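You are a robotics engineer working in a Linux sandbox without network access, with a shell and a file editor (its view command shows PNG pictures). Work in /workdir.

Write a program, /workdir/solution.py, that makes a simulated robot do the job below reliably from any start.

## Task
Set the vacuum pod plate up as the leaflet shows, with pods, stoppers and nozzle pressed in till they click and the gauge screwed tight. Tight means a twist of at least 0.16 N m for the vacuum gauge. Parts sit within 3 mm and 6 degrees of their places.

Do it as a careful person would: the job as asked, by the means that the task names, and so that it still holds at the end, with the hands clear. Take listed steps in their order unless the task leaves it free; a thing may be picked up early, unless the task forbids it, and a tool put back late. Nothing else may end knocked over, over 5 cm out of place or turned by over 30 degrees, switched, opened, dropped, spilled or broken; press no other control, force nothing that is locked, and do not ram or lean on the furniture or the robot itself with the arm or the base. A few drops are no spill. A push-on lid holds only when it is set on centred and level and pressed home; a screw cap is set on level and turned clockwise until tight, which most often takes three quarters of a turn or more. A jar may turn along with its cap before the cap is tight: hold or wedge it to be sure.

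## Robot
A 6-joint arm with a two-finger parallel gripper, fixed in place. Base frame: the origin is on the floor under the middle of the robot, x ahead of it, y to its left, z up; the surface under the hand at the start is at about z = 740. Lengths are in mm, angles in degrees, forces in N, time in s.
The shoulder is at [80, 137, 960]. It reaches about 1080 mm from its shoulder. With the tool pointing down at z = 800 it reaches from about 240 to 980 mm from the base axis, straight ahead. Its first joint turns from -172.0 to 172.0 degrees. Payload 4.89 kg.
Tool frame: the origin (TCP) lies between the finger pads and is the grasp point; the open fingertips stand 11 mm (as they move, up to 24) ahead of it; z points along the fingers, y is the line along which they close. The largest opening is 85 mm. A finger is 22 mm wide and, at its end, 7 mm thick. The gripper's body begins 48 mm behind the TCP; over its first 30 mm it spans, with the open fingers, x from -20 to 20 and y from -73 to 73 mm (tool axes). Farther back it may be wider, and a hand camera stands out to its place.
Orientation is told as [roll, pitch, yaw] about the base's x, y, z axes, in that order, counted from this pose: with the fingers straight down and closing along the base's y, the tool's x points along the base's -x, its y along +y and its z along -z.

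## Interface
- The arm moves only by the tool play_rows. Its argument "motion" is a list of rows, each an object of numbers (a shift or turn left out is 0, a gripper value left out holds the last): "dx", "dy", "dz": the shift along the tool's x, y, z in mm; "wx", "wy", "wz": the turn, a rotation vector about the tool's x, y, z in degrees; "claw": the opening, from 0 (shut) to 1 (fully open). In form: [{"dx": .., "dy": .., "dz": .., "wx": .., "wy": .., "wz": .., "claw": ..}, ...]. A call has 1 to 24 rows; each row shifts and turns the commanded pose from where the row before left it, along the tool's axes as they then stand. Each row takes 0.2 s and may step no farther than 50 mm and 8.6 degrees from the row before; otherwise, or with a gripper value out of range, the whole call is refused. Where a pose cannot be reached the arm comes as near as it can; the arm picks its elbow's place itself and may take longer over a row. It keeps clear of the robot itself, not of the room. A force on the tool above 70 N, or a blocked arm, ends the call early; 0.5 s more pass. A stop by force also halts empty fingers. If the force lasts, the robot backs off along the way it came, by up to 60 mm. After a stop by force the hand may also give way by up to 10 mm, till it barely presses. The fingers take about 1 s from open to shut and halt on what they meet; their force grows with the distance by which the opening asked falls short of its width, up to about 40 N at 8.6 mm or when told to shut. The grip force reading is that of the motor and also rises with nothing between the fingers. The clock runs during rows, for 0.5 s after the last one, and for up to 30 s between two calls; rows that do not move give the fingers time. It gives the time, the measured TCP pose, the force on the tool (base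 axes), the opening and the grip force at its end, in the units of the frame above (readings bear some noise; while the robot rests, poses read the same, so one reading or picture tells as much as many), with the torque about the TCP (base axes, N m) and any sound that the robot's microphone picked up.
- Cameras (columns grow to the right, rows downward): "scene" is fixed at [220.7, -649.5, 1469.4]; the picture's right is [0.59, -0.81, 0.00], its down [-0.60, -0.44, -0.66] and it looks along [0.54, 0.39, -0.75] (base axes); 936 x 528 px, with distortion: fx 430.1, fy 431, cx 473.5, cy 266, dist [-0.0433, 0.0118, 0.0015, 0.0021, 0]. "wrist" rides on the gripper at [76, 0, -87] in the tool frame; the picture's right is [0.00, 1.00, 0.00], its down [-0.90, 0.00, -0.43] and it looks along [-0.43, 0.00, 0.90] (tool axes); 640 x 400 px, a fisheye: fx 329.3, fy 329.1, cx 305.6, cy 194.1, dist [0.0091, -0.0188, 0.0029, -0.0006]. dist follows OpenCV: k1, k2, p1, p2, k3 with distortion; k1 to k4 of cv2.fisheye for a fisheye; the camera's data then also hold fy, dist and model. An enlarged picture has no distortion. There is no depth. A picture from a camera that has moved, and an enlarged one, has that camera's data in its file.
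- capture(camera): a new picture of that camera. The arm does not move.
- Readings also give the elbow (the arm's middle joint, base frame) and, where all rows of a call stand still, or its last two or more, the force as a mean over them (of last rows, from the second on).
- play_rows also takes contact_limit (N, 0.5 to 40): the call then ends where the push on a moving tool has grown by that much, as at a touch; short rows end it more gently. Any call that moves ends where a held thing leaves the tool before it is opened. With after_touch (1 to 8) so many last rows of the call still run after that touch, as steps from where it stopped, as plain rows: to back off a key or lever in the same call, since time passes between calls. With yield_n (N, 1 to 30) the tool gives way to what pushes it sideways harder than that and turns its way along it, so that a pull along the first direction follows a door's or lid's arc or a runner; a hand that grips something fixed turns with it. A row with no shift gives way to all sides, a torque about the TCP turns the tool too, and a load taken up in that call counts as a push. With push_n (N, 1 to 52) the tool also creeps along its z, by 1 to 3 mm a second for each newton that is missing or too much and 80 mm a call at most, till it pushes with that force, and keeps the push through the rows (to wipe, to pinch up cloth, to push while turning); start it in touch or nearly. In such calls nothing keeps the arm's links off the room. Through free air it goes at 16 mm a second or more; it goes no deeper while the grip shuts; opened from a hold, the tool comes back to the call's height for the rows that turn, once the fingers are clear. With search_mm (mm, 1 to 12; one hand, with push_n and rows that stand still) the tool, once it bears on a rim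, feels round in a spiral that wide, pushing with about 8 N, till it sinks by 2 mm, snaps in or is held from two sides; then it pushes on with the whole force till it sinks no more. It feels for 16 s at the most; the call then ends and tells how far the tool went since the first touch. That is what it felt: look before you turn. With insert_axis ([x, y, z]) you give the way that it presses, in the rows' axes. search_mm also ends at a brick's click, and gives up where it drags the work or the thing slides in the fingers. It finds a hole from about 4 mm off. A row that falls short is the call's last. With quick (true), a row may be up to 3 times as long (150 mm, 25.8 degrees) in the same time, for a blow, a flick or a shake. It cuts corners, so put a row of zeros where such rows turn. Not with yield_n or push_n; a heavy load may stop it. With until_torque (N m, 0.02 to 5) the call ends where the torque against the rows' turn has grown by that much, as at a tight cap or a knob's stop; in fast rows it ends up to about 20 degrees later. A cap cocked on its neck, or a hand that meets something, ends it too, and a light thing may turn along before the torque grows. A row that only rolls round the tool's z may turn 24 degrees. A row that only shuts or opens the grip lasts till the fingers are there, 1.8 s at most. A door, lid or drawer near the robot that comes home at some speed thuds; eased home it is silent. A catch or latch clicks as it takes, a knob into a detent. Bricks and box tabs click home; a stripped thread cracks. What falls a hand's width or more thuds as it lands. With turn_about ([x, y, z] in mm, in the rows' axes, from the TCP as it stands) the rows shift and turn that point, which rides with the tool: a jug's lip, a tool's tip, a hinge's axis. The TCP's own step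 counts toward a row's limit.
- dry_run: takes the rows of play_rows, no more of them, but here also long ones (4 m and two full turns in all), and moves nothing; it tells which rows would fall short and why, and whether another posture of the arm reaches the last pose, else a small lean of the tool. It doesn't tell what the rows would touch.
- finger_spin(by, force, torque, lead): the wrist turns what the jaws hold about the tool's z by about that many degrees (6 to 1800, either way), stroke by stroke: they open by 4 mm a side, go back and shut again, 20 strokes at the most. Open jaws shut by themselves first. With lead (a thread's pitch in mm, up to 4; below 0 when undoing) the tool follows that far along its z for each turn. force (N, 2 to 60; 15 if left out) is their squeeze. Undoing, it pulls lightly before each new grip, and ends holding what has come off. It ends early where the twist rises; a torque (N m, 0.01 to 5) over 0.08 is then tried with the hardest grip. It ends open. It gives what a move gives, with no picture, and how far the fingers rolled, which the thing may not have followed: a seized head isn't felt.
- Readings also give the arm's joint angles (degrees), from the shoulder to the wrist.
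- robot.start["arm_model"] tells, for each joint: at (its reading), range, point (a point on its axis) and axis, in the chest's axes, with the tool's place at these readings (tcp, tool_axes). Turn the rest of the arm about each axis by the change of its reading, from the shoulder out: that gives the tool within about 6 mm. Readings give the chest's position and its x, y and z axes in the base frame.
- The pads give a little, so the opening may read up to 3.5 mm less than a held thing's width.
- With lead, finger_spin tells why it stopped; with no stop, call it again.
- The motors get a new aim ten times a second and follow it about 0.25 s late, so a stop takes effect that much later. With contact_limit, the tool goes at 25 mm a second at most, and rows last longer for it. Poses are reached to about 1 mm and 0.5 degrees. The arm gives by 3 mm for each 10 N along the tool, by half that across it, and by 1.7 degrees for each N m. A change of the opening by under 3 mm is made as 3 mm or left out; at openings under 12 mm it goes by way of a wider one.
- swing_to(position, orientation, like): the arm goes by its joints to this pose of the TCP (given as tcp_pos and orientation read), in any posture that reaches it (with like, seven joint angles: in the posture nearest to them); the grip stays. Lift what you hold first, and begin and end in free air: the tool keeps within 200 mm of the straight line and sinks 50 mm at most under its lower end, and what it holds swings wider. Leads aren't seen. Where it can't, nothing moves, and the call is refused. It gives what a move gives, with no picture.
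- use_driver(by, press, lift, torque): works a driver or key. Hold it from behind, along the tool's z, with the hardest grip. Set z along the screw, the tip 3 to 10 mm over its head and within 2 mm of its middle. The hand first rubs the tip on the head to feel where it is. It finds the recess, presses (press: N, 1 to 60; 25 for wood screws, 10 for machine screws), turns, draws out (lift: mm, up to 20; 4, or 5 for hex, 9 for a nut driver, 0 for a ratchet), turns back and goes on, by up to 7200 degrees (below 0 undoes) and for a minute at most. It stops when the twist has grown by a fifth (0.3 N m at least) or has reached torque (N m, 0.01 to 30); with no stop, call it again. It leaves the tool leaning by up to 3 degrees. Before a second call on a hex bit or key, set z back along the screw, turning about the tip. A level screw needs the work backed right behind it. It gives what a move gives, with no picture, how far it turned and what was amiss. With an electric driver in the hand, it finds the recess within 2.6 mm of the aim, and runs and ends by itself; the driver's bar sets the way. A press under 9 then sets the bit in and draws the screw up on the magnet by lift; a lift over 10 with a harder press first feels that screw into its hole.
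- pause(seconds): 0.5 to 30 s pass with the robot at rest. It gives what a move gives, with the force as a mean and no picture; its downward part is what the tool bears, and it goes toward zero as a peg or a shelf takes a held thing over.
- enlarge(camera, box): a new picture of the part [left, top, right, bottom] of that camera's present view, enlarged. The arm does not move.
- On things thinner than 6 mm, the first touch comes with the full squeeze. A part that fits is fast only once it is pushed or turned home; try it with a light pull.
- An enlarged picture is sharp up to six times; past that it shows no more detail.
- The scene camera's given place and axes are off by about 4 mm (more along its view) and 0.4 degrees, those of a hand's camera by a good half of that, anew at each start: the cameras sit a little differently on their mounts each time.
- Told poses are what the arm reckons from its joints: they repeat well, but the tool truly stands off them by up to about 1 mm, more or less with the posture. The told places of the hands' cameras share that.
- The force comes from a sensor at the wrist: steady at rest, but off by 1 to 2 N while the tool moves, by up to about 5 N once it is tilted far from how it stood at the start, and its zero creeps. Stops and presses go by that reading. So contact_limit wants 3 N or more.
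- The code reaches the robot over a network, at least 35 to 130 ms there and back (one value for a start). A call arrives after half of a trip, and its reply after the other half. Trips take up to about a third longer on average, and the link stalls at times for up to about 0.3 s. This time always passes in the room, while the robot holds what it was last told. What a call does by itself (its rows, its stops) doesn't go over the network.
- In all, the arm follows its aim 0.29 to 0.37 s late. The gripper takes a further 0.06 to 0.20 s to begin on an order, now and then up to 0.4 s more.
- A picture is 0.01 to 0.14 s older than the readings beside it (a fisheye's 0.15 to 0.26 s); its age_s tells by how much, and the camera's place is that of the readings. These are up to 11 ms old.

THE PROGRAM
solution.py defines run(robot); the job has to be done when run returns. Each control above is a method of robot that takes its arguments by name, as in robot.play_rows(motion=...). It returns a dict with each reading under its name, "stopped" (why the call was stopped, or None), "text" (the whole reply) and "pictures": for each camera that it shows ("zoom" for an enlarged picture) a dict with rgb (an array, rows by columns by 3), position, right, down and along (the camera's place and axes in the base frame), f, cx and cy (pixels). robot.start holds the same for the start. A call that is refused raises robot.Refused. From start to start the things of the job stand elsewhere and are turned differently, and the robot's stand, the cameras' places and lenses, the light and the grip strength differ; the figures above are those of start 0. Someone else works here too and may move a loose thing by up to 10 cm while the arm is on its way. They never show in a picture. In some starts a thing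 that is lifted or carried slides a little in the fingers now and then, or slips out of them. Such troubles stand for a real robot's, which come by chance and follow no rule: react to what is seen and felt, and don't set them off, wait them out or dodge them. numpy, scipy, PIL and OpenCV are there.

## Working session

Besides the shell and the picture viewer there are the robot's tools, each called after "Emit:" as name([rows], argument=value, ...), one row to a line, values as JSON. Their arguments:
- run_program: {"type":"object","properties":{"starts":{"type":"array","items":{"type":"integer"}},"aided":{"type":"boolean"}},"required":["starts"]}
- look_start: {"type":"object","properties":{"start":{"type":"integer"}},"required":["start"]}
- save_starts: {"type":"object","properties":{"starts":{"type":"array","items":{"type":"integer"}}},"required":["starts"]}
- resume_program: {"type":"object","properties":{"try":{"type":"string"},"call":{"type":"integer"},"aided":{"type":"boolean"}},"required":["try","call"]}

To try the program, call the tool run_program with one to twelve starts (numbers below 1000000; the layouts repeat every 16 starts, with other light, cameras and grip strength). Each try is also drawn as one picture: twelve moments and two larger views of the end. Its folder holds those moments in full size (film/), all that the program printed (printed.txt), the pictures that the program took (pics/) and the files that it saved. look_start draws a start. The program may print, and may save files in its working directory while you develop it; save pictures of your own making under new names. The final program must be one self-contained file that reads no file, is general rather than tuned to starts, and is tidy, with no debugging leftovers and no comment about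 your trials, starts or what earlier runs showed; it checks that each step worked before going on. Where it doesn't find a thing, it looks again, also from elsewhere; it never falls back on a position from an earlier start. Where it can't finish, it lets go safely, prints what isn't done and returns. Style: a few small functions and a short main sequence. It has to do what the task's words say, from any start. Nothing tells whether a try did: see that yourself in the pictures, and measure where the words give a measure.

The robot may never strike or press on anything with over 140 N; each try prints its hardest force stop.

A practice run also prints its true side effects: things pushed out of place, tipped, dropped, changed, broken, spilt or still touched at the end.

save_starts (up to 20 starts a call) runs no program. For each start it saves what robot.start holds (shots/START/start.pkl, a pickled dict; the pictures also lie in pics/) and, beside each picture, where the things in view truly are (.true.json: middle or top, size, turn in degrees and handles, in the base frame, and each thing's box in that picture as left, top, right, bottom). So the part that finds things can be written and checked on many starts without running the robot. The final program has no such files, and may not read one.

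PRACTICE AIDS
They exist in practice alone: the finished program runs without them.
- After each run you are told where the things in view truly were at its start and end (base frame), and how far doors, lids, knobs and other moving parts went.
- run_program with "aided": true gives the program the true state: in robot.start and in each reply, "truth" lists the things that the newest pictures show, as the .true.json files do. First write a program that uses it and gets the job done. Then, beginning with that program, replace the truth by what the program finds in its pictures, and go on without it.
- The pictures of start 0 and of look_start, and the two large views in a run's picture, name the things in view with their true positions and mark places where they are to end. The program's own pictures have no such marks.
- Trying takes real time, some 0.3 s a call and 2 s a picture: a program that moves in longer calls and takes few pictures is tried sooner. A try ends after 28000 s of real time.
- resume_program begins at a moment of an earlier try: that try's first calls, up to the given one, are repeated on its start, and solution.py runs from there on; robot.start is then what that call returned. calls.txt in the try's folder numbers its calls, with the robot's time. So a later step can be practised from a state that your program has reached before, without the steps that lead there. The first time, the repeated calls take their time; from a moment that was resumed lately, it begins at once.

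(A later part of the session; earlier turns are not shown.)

Emit:
run_program(starts=[88,89,90,91,92,93,94,95])

```text
start 88: the program ran to its end; ended at 932 s after 482 calls; force stops 0; side effects: none; picture: runs/029_start88/film.png
truly, at the start (base frame, mm): seal ring middle [462.0, -349.0, 753.0], turned 30.0 degrees; seal ring middle [461.0, -469.0, 753.0], turned -81.0 degrees; seal ring middle [590.0, -400.0, 754.0], turned -90.0 degrees; seal ring middle [664.0, -469.0, 754.0], turned -124.0 degrees; stop pin middle [565.0, 200.0, 788.0], turned -90.0 degrees; stop pin middle [565.0, 140.0, 788.0], turned -90.0 degrees; stop pin middle [565.0, 80.0, 788.0], turned -90.0 degrees; vacuum pod middle [673.0, 276.0, 764.0], turned -5.0 degrees; vacuum pod middle [498.0, 207.0, 777.0], turned -129.0 degrees; vacuum pod middle [478.0, 57.0, 777.0], turned -151.0 degrees; vacuum pod middle [725.0, 100.0, 781.0], turned -90.0 degrees; port stopper middle [774.0, -474.0, 755.0], turned -39.0 degrees; port stopper middle [577.0, -554.0, 764.0], turned 105.0 degrees; hose nozzle middle [578.0, -505.0, 761.0], turned 40.0 degrees; vacuum gauge middle [440.0, -225.0, 760.0], turned -116.0 degrees; pod parts board middle [615.0, -160.0, 753.0], turned -90.0 degrees
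truly, at the end (base frame, mm): seal ring middle [560.0, -65.0, 819.0], turned 63.0 degrees; seal ring middle [561.0, -145.0, 819.0], turned -19.0 degrees; seal ring middle [645.0, -65.0, 819.0], turned -63.0 degrees; seal ring middle [645.0, -145.0, 819.0], turned -105.0 degrees; stop pin middle [602.0, -17.0, 799.0], turned -112.0 degrees; stop pin middle [710.0, -145.0, 799.0], turned -121.0 degrees; stop pin middle [711.0, -65.0, 799.0], turned -146.0 degrees; vacuum pod middle [560.0, -145.0, 793.0], turned -72.0 degrees; vacuum pod middle [560.0, -65.0, 793.0], turned -159.0 degrees; vacuum pod middle [645.0, -145.0, 793.0], turned -131.0 degrees; vacuum pod middle [645.0, -65.0, 793.0], turned -109.0 degrees; port stopper middle [645.0, -225.0, 779.0], turned -34.0 degrees; port stopper middle [560.0, -225.0, 779.0], turned 134.0 degrees; hose nozzle middle [681.0, -288.0, 791.0], turned 170.0 degrees; vacuum gauge middle [558.0, -288.0, 798.0], turned -66.0 degrees; pod plate middle [620.0, -160.0, 770.0], turned -90.0 degrees
All parts are fitted and checked.

start 89: the program ran to its end; ended at 1100 s after 580 calls; force stops 0; side effects: none; picture: runs/029_start89/film.png
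truly, at the start (base frame, mm): seal ring middle [546.0, -312.0, 754.0], turned -12.0 degrees; seal ring middle [497.0, -395.0, 754.0], turned -163.0 degrees; seal ring middle [463.0, -19.0, 754.0], turned 163.0 degrees; seal ring middle [621.0, -390.0, 754.0], turned -26.0 degrees; stop pin middle [565.0, 300.0, 788.0], turned -90.0 degrees; stop pin middle [565.0, 240.0, 788.0], turned -90.0 degrees; stop pin middle [565.0, 180.0, 788.0], turned -90.0 degrees; vacuum pod middle [640.0, 290.0, 781.0], turned -90.0 degrees; vacuum pod middle [744.0, 434.0, 768.0], turned 48.0 degrees; vacuum pod middle [640.0, 200.0, 781.0], turned -90.0 degrees; vacuum pod middle [514.0, 268.0, 777.0], turned -11.0 degrees; port stopper middle [647.0, -459.0, 764.0], turned 120.0 degrees; port stopper middle [605.0, -284.0, 764.0], turned -4.0 degrees; hose nozzle middle [841.0, -324.0, 752.0], turned 7.0 degrees; vacuum gauge middle [432.0, -160.0, 763.0], turned 91.0 degrees; pod parts board middle [615.0, -60.0, 753.0], turned -90.0 degrees
truly, at the end (base frame, mm): seal ring middle [645.0, -45.0, 819.0], turned 22.0 degrees; seal ring middle [560.0, -45.0, 819.0], turned -133.0 degrees; seal ring middle [645.0, 35.0, 819.0], turned -146.0 degrees; seal ring middle [560.0, 35.0, 819.0], turned 5.0 degrees; stop pin middle [602.0, 83.0, 799.0], turned -110.0 degrees; stop pin middle [710.0, -45.0, 799.0], turned -124.0 degrees; stop pin middle [710.0, 35.0, 799.0], turned -119.0 degrees; vacuum pod middle [645.0, -45.0, 793.0], turned -120.0 degrees; vacuum pod middle [560.0, -45.0, 793.0], turned 101.0 degrees; vacuum pod middle [645.0, 35.0, 793.0], turned -110.0 degrees; vacuum pod middle [560.0, 35.0, 793.0], turned -40.0 degrees; port stopper middle [560.0, -125.0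, 779.0], turned 137.0 degrees; port stopper middle [645.0, -125.0, 779.0], turned 15.0 degrees; hose nozzle middle [680.0, -188.0, 791.0], turned -123.0 degrees; vacuum gauge middle [558.0, -188.0, 798.0], turned 143.0 degrees; pod plate middle [620.0, -60.0, 770.0], turned -90.0 degrees
pod at (-15, -60): the pod has moved
All parts are fitted and checked.

start 90: the program ran to its end; ended at 999 s after 515 calls; force stops 0; side effects: none; picture: runs/029_start90/film.png
truly, at the start (base frame, mm): seal ring middle [705.0, -464.0, 753.0], turned 123.0 degrees; seal ring middle [573.0, -449.0, 753.0], turned -139.0 degrees; seal ring middle [559.0, -172.0, 752.0], turned 55.0 degrees; seal ring middle [633.0, -268.0, 754.0], turned 92.0 degrees; stop pin middle [665.0, 300.0, 788.0], turned -90.0 degrees; stop pin middle [665.0, 240.0, 788.0], turned -90.0 degrees; stop pin middle [665.0, 180.0, 788.0], turned -90.0 degrees; vacuum pod middle [740.0, 290.0, 781.0], turned -90.0 degrees; vacuum pod middle [898.0, 335.0, 764.0], turned -91.0 degrees; vacuum pod middle [577.0, 291.0, 777.0], turned -63.0 degrees; vacuum pod middle [825.0, 200.0, 781.0], turned -90.0 degrees; port stopper middle [662.0, -328.0, 764.0], turned 80.0 degrees; port stopper middle [889.0, -369.0, 753.0], turned 119.0 degrees; hose nozzle middle [925.0, -449.0, 752.0], turned 150.0 degrees; vacuum gauge middle [759.0, -297.0, 765.0], turned -67.0 degrees; pod plate middle [720.0, -60.0, 770.0], turned -90.0 degrees
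truly, at the end (base frame, mm): seal ring middle [661.0, -45.0, 819.0], turned 172.0 degrees; seal ring middle [660.0, 35.0, 819.0], turned -79.0 degrees; seal ring middle [745.0, -45.0, 819.0], turned 73.0 degrees; seal ring middle [745.0, 36.0, 819.0], turned 117.0 degrees; stop pin middle [702.0, 83.0, 799.0], turned -171.0 degrees; stop pin middle [811.0, -45.0, 799.0], turned -93.0 degrees; stop pin middle [810.0, 35.0, 799.0], turned -68.0 degrees; vacuum pod middle [745.0, -45.0, 793.0], turned -114.0 degrees; vacuum pod middle [660.0, -45.0, 793.0], turned -137.0 degrees; vacuum pod middle [660.0, 35.0, 793.0], turned -113.0 degrees; vacuum pod middle [745.0, 35.0, 793.0], turned -100.0 degrees; port stopper middle [746.0, -125.0, 779.0], turned 98.0 degrees; port stopper middle [661.0, -125.0, 779.0], turned 10.0 degrees; hose nozzle middle [781.0, -188.0, 791.0], turned 134.0 degrees; vacuum gauge middle [659.0, -188.0, 798.0], turned -105.0 degrees; pod plate middle [720.0, -60.0, 770.0], turned -90.0 degrees
All parts are fitted and checked.

start 91: the program ran to its end; ended at 1057 s after 548 calls; force stops 0; side effects: none; picture: runs/029_start91/film.png
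truly, at the start (base frame, mm): seal ring middle [462.0, -184.0, 753.0], turned 157.0 degrees; seal ring middle [476.0, -308.0, 754.0], turned -95.0 degrees; seal ring middle [590.0, -250.0, 754.0], turned -90.0 degrees; seal ring middle [567.0, -374.0, 754.0], turned 163.0 degrees; stop pin middle [565.0, 350.0, 788.0], turned -90.0 degrees; stop pin middle [565.0, 290.0, 788.0], turned -90.0 degrees; stop pin middle [565.0, 230.0, 788.0], turned -90.0 degrees; vacuum pod middle [629.0, 482.0, 768.0], turned -59.0 degrees; vacuum pod middle [796.0, 251.0, 764.0], turned -89.0 degrees; vacuum pod middle [479.0, 376.0, 777.0], turned 65.0 degrees; vacuum pod middle [472.0, 274.0, 777.0], turned -102.0 degrees; port stopper middle [683.0, -239.0, 764.0], turned -117.0 degrees; port stopper middle [711.0, -442.0, 752.0], turned 180.0 degrees; hose nozzle middle [685.0, -361.0, 761.0], turned -89.0 degrees; vacuum gauge middle [483.0, -405.0, 765.0], turned 4.0 degrees; pod plate middle [620.0, -10.0, 770.0], turned -90.0 degrees
truly, at the end (base frame, mm): seal ring middle [644.0, 5.0, 819.0], turned -148.0 degrees; seal ring middle [560.0, 85.0, 819.0], turned -67.0 degrees; seal ring middle [645.0, 86.0, 819.0], turned -56.0 degrees; seal ring middle [560.0, 5.0, 819.0], turned -158.0 degrees; stop pin middle [602.0, 134.0, 799.0], turned -120.0 degrees; stop pin middle [709.0, 6.0, 799.0], turned -117.0 degrees; stop pin middle [710.0, 85.0, 799.0], turned -119.0 degrees; vacuum pod middle [560.0, 6.0, 793.0], turned 115.0 degrees; vacuum pod middle [560.0, 86.0, 793.0], turned -131.0 degrees; vacuum pod middle [645.0, 5.0, 793.0], turned 21.0 degrees; vacuum pod middle [645.0, 85.0, 793.0], turned -122.0 degrees; port stopper middle [645.0, -75.0, 779.0],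 turned -100.0 degrees; port stopper middle [560.0, -74.0, 779.0], turned 132.0 degrees; hose nozzle middle [680.0, -138.0, 791.0], turned 128.0 degrees; vacuum gauge middle [558.0, -137.0, 798.0], turned 47.0 degrees; pod plate middle [620.0, -10.0, 770.0], turned -90.0 degrees
All parts are fitted and checked.

start 92: the program ran to its end; ended at 1029 s after 510 calls; force stops 0; side effects: none; picture: runs/029_start92/film.png
truly, at the start (base frame, mm): seal ring middle [500.0, -185.0, 754.0], turned 12.0 degrees; seal ring middle [489.0, -346.0, 754.0], turned -105.0 degrees; seal ring middle [590.0, -200.0, 754.0], turned -90.0 degrees; seal ring middle [590.0, -285.0, 754.0], turned -90.0 degrees; stop pin middle [565.0, 400.0, 788.0], turned -90.0 degrees; stop pin middle [565.0, 340.0, 788.0], turned -90.0 degrees; stop pin middle [565.0, 280.0, 788.0], turned -90.0 degrees; vacuum pod middle [479.0, 333.0, 777.0], turned 180.0 degrees; vacuum pod middle [791.0, 463.0, 764.0], turned 85.0 degrees; vacuum pod middle [663.0, 583.0, 764.0], turned 29.0 degrees; vacuum pod middle [798.0, 311.0, 764.0], turned -75.0 degrees; port stopper middle [774.0, -254.0, 755.0], turned -124.0 degrees; port stopper middle [493.0, -274.0, 764.0], turned 39.0 degrees; hose nozzle middle [668.0, -207.0, 761.0], turned -135.0 degrees; vacuum gauge middle [658.0, -325.0, 765.0], turned 89.0 degrees; pod plate middle [620.0, 40.0, 770.0], turned -90.0 degrees
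truly, at the end (base frame, mm): seal ring middle [646.0, 55.0, 819.0], turned 44.0 degrees; seal ring middle [561.0, 55.0, 819.0], turned -67.0 degrees; seal ring middle [645.0, 135.0, 819.0], turned -60.0 degrees; seal ring middle [560.0, 135.0, 819.0], turned -79.0 degrees; stop pin middle [602.0, 183.0, 799.0], turned -118.0 degrees; stop pin middle [711.0, 55.0, 799.0], turned -123.0 degrees; stop pin middle [710.0, 135.0, 799.0], turned -112.0 degrees; vacuum pod middle [645.0, 135.0, 793.0], turned 154.0 degrees; vacuum pod middle [560.0, 135.0, 793.0], turned 49.0 degrees; vacuum pod middle [560.0, 55.0, 793.0], turned 60.0 degrees; vacuum pod middle [645.0, 55.0, 793.0], turned -70.0 degrees; port stopper middle [645.0, -25.0, 779.0], turned -123.0 degrees; port stopper middle [560.0, -25.0, 779.0], turned 67.0 degrees; hose nozzle middle [681.0, -88.0, 791.0], turned 129.0 degrees; vacuum gauge middle [558.0, -88.0, 798.0], turned 73.0 degrees; pod plate middle [620.0, 40.0, 770.0], turned -90.0 degrees
All parts are fitted and checked.

start 93: the program ran to its end; ended at 1016 s after 518 calls; force stops 0; side effects: none; picture: runs/029_start93/film.png
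truly, at the start (base frame, mm): seal ring middle [506.0, -263.0, 752.0], turned 104.0 degrees; seal ring middle [563.0, -543.0, 754.0], turned -119.0 degrees; seal ring middle [640.0, -400.0, 754.0], turned -90.0 degrees; seal ring middle [547.0, -381.0, 754.0], turned 94.0 degrees; stop pin middle [615.0, 200.0, 788.0], turned -90.0 degrees; stop pin middle [615.0, 140.0, 788.0], turned -90.0 degrees; stop pin middle [615.0, 80.0, 788.0], turned -90.0 degrees; vacuum pod middle [487.0, 149.0, 764.0], turned 125.0 degrees; vacuum pod middle [775.0, 190.0, 781.0], turned -90.0 degrees; vacuum pod middle [690.0, 100.0, 781.0], turned -90.0 degrees; vacuum pod middle [848.0, 102.0, 764.0], turned -74.0 degrees; port stopper middle [725.0, -518.0, 761.0], turned 88.0 degrees; port stopper middle [660.0, -554.0, 764.0], turned -42.0 degrees; hose nozzle middle [909.0, -466.0, 752.0], turned -6.0 degrees; vacuum gauge middle [715.0, -415.0, 765.0], turned 77.0 degrees; pod plate middle [670.0, -160.0, 770.0], turned -90.0 degrees
truly, at the end (base frame, mm): seal ring middle [695.0, -65.0, 819.0], turned -178.0 degrees; seal ring middle [610.0, -145.0, 819.0], turned -94.0 degrees; seal ring middle [696.0, -145.0, 819.0], turned -68.0 degrees; seal ring middle [610.0, -65.0, 819.0], turned 111.0 degrees; stop pin middle [652.0, -17.0, 799.0], turned -119.0 degrees; stop pin middle [760.0, -145.0, 799.0], turned -119.0 degrees; stop pin middle [760.0, -65.0, 799.0], turned -104.0 degrees; vacuum pod middle [610.0, -65.0, 793.0], turned 83.0 degrees; vacuum pod middle [695.0, -145.0, 793.0], turned -110.0 degrees; vacuum pod middle [695.0, -65.0, 793.0], turned -100.0 degrees; vacuum pod middle [610.0, -145.0, 793.0], turned -68.0 degrees; port stopper middle [610.0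, -225.0, 779.0], turned 119.0 degrees; port stopper middle [695.0, -225.0, 779.0], turned -20.0 degrees; hose nozzle middle [730.0, -288.0, 791.0], turned 0.0 degrees; vacuum gauge middle [608.0, -288.0, 798.0], turned 93.0 degrees; pod plate middle [670.0, -160.0, 770.0], turned -90.0 degrees
All parts are fitted and checked.

start 94: the program ran to its end; ended at 962 s after 500 calls; force stops 0; side effects: none; picture: runs/029_start94/film.png
truly, at the start (base frame, mm): seal ring middle [512.0, -507.0, 751.0], turned -173.0 degrees; seal ring middle [521.0, -400.0, 754.0], turned -56.0 degrees; seal ring middle [640.0, -350.0, 754.0], turned -90.0 degrees; seal ring middle [697.0, -489.0, 754.0], turned -25.0 degrees; stop pin middle [615.0, 250.0, 788.0], turned -90.0 degrees; stop pin middle [615.0, 190.0, 788.0], turned -90.0 degrees; stop pin middle [615.0, 130.0, 788.0], turned -90.0 degrees; vacuum pod middle [551.0, 231.0, 777.0], turned -13.0 degrees; vacuum pod middle [778.0, 389.0, 768.0], turned 80.0 degrees; vacuum pod middle [527.0, 141.0, 777.0], turned -143.0 degrees; vacuum pod middle [775.0, 150.0, 781.0], turned -90.0 degrees; port stopper middle [894.0, -352.0, 752.0], turned 96.0 degrees; port stopper middle [775.0, -410.0, 768.0], turned -90.0 degrees; hose nozzle middle [597.0, -489.0, 761.0], turned 90.0 degrees; vacuum gauge middle [710.0, -395.0, 765.0], turned -90.0 degrees
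truly, at the end (base frame, mm): seal ring middle [610.0, -95.0, 819.0], turned -125.0 degrees; seal ring middle [695.0, -96.0, 819.0], turned -17.0 degrees; seal ring middle [696.0, -15.0, 819.0], turned -69.0 degrees; seal ring middle [610.0, -16.0, 819.0], turned 13.0 degrees; stop pin middle [653.0, 33.0, 799.0], turned -150.0 degrees; stop pin middle [760.0, -95.0, 799.0], turned -94.0 degrees; stop pin middle [760.0, -15.0, 799.0], turned -66.0 degrees; vacuum pod middle [610.0, -15.0, 793.0], turned -13.0 degrees; vacuum pod middle [610.0, -95.0, 793.0], turned 0.0 degrees; vacuum pod middle [695.0, -95.0, 793.0], turned -164.0 degrees; vacuum pod middle [695.0, -15.0, 793.0], turned -100.0 degrees; port stopper middle [610.0, -175.0, 779.0], turned -167.0 degrees; port stopper middle [695.0, -175.0, 779.0], turned -79.0 degrees; hose nozzle middle [730.0, -239.0, 791.0], turned -127.0 degrees; vacuum gauge middle [608.0, -238.0, 798.0], turned -124.0 degrees; pod plate middle [670.0, -110.0, 770.0], turned -90.0 degrees
All parts are fitted and checked.

start 95: the program ran to its end; ended at 938 s after 478 calls; force stops 0; side effects: none; picture: runs/029_start95/film.png
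truly, at the start (base frame, mm): seal ring middle [541.0, -359.0, 754.0], turned 52.0 degrees; seal ring middle [550.0, -460.0, 754.0], turned 86.0 degrees; seal ring middle [640.0, -350.0, 754.0], turned -90.0 degrees; seal ring middle [619.0, -503.0, 754.0], turned -172.0 degrees; stop pin middle [615.0, 250.0, 788.0], turned -90.0 degrees; stop pin middle [615.0, 190.0, 788.0], turned -90.0 degrees; stop pin middle [615.0, 130.0, 788.0], turned -90.0 degrees; vacuum pod middle [690.0, 240.0, 781.0], turned -90.0 degrees; vacuum pod middle [789.0, 381.0, 768.0], turned -106.0 degrees; vacuum pod middle [690.0, 150.0, 781.0], turned -90.0 degrees; vacuum pod middle [555.0, 128.0, 777.0], turned 15.0 degrees; port stopper middle [522.0, -212.0, 764.0], turned 69.0 degrees; port stopper middle [693.0, -380.0, 764.0], turned 172.0 degrees; hose nozzle middle [920.0, -396.0, 752.0], turned 1.0 degrees; vacuum gauge middle [711.0, -499.0, 765.0], turned -76.0 degrees
truly, at the end (base frame, mm): seal ring middle [695.0, -95.0, 819.0], turned 77.0 degrees; seal ring middle [610.0, -15.0, 819.0], turned 133.0 degrees; seal ring middle [695.0, -15.0, 819.0], turned -55.0 degrees; seal ring middle [610.0, -95.0, 819.0], turned -143.0 degrees; stop pin middle [653.0, 33.0, 799.0], turned -146.0 degrees; stop pin middle [760.0, -95.0, 799.0], turned -90.0 degrees; stop pin middle [760.0, -15.0, 799.0], turned -61.0 degrees; vacuum pod middle [610.0, -15.0, 793.0], turned -90.0 degrees; vacuum pod middle [610.0, -95.0, 793.0], turned -176.0 degrees; vacuum pod middle [695.0, -15.0, 793.0], turned -109.0 degrees; vacuum pod middle [695.0, -95.0, 793.0], turned -8.0 degrees; port stopper middle [695.0, -175.0, 779.0], turned 84.0 degrees; port stopper middle [610.0, -175.0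, 779.0], turned -174.0 degrees; hose nozzle middle [731.0, -238.0, 791.0], turned -5.0 degrees; vacuum gauge middle [608.0, -238.0, 798.0], turned -59.0 degrees; pod plate middle [670.0, -110.0, 770.0], turned -90.0 degrees
All parts are fitted and checked.
```

View /workdir/runs/029_start89/film.png

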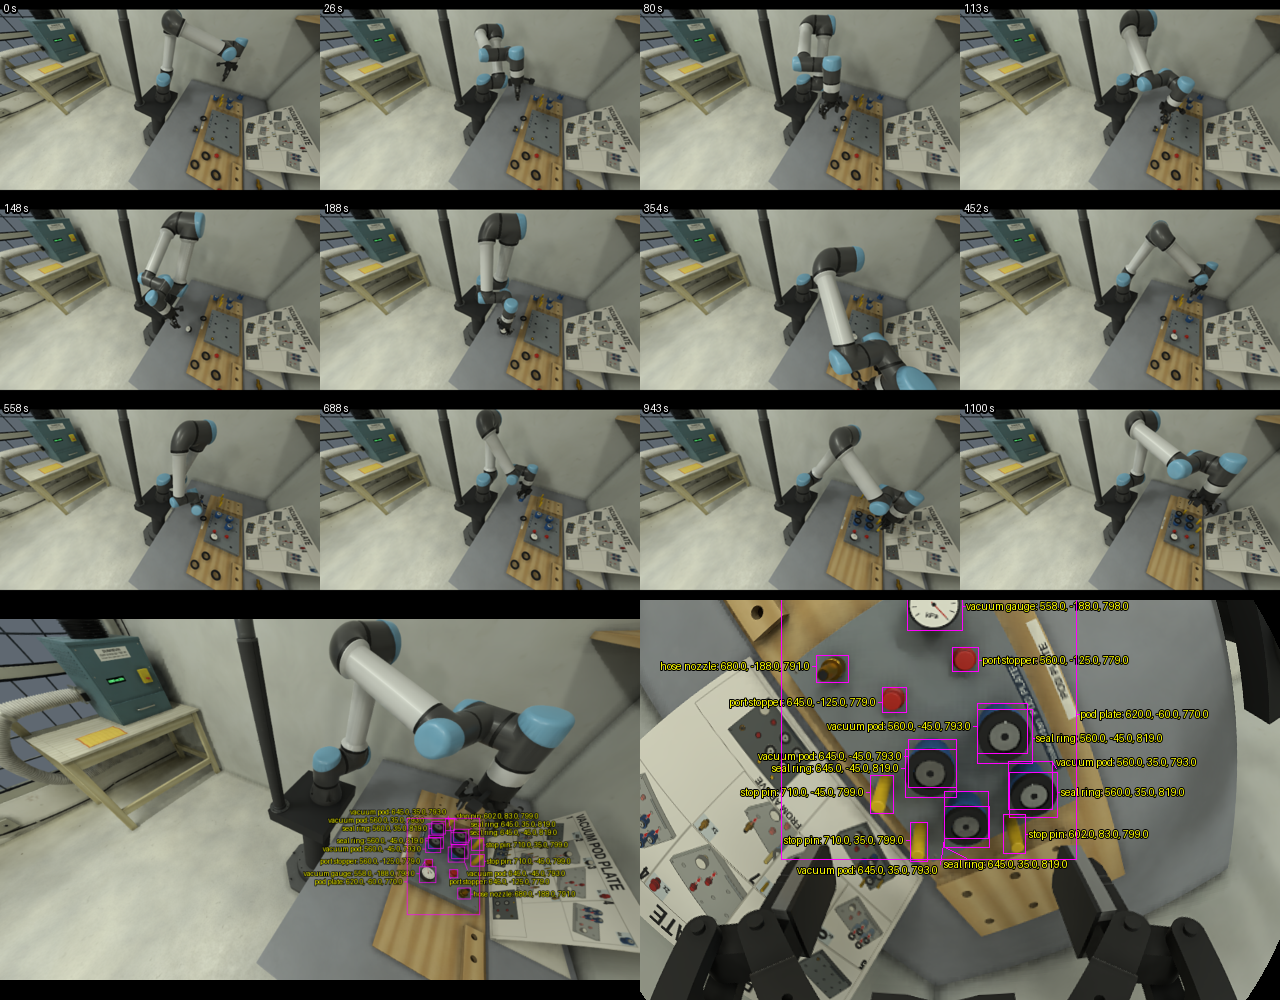

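```bash
cd /workdir; md5sum solution.py; for d in runs/028_start* runs/029_start*; do echo "== $d"; cat $d/printed.txt; done; ls runs/029_start89 runs/029_start89/film; grep -n -i -E "open\(|pickle|truth|imwrite|\.save\(|start [0-9]|trial|debug" solution.py
```

```text
3004bd0e3793d3bc18f4473061bf11da  solution.py
== runs/028_start80
All parts are fitted and checked.
== runs/028_start81
All parts are fitted and checked.
== runs/028_start82
gauge at (128, -62): the gauge has moved
All parts are fitted and checked.
== runs/028_start83
All parts are fitted and checked.
== runs/028_start84
stopper at (65, -60): the stopper has moved
pod at (-15, 25): the arm stopped on its way (stopped in row 7: the held thing left the tool; the commanded pose is now the measured one)
pod at (-15, 25): the pod could not be lifted (stopped in row 4: the held thing left the tool; the commanded pose is now the measured one)
pod at (-15, -60): the pod could not be lifted (stopped in row 4: the held thing left the tool; the commanded pose is now the measured one)
All parts are fitted and checked.
== runs/028_start85
All parts are fitted and checked.
== runs/028_start86
All parts are fitted and checked.
== runs/028_start87
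All parts are fitted and checked.
== runs/029_start88
All parts are fitted and checked.
== runs/029_start89
pod at (-15, -60): the pod has moved
All parts are fitted and checked.
== runs/029_start90
All parts are fitted and checked.
== runs/029_start91
All parts are fitted and checked.
== runs/029_start92
All parts are fitted and checked.
== runs/029_start93
All parts are fitted and checked.
== runs/029_start94
All parts are fitted and checked.
== runs/029_start95
All parts are fitted and checked.
runs/029_start89:
calls.txt
film
film.png
pics
printed.txt
solution.py

runs/029_start89/film:
00_0s.png
01_26s.png
02_80s.png
03_113s.png
04_148s.png
05_188s.png
06_354s.png
07_452s.png
08_558s.png
09_688s.png
10_943s.png
11_1100s.png
```

```bash
cd /workdir; head -5 runs/029_start89/calls.txt | cut -c1-300; for d in runs/028_start* runs/029_start*; do echo "== $d thud:$(grep -c -i thud $d/calls.txt) left:$(grep -c -i 'left the tool' $d/calls.txt) crack:$(grep -c -i crack $d/calls.txt) click:$(grep -c -i click $d/calls.txt) spin:$(grep -c finger_spin $d/calls.txt)"; done; grep -n -i -E "left the tool|thud" runs/028_start84/calls.txt | cut -c1-300
```

```text
1 0.1 s enlarge
2 0.2 s enlarge
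3 0.3 s enlarge
4 4.7 s play_rows
5 4.7 s enlarge
== runs/028_start80 thud:0 left:0 crack:0 click:0 spin:2
== runs/028_start81 thud:0 left:0 crack:0 click:0 spin:2
== runs/028_start82 thud:0 left:0 crack:0 click:0 spin:2
== runs/028_start83 thud:0 left:0 crack:0 click:0 spin:2
== runs/028_start84 thud:0 left:0 crack:0 click:0 spin:2
== runs/028_start85 thud:0 left:0 crack:0 click:0 spin:2
== runs/028_start86 thud:0 left:0 crack:0 click:0 spin:2
== runs/028_start87 thud:0 left:0 crack:0 click:0 spin:2
== runs/029_start88 thud:0 left:0 crack:0 click:0 spin:2
== runs/029_start89 thud:0 left:0 crack:0 click:0 spin:2
== runs/029_start90 thud:0 left:0 crack:0 click:0 spin:2
== runs/029_start91 thud:0 left:0 crack:0 click:0 spin:2
== runs/029_start92 thud:0 left:0 crack:0 click:0 spin:2
== runs/029_start93 thud:0 left:0 crack:0 click:0 spin:2
== runs/029_start94 thud:0 left:0 crack:0 click:0 spin:2
== runs/029_start95 thud:0 left:0 crack:0 click:0 spin:2
```

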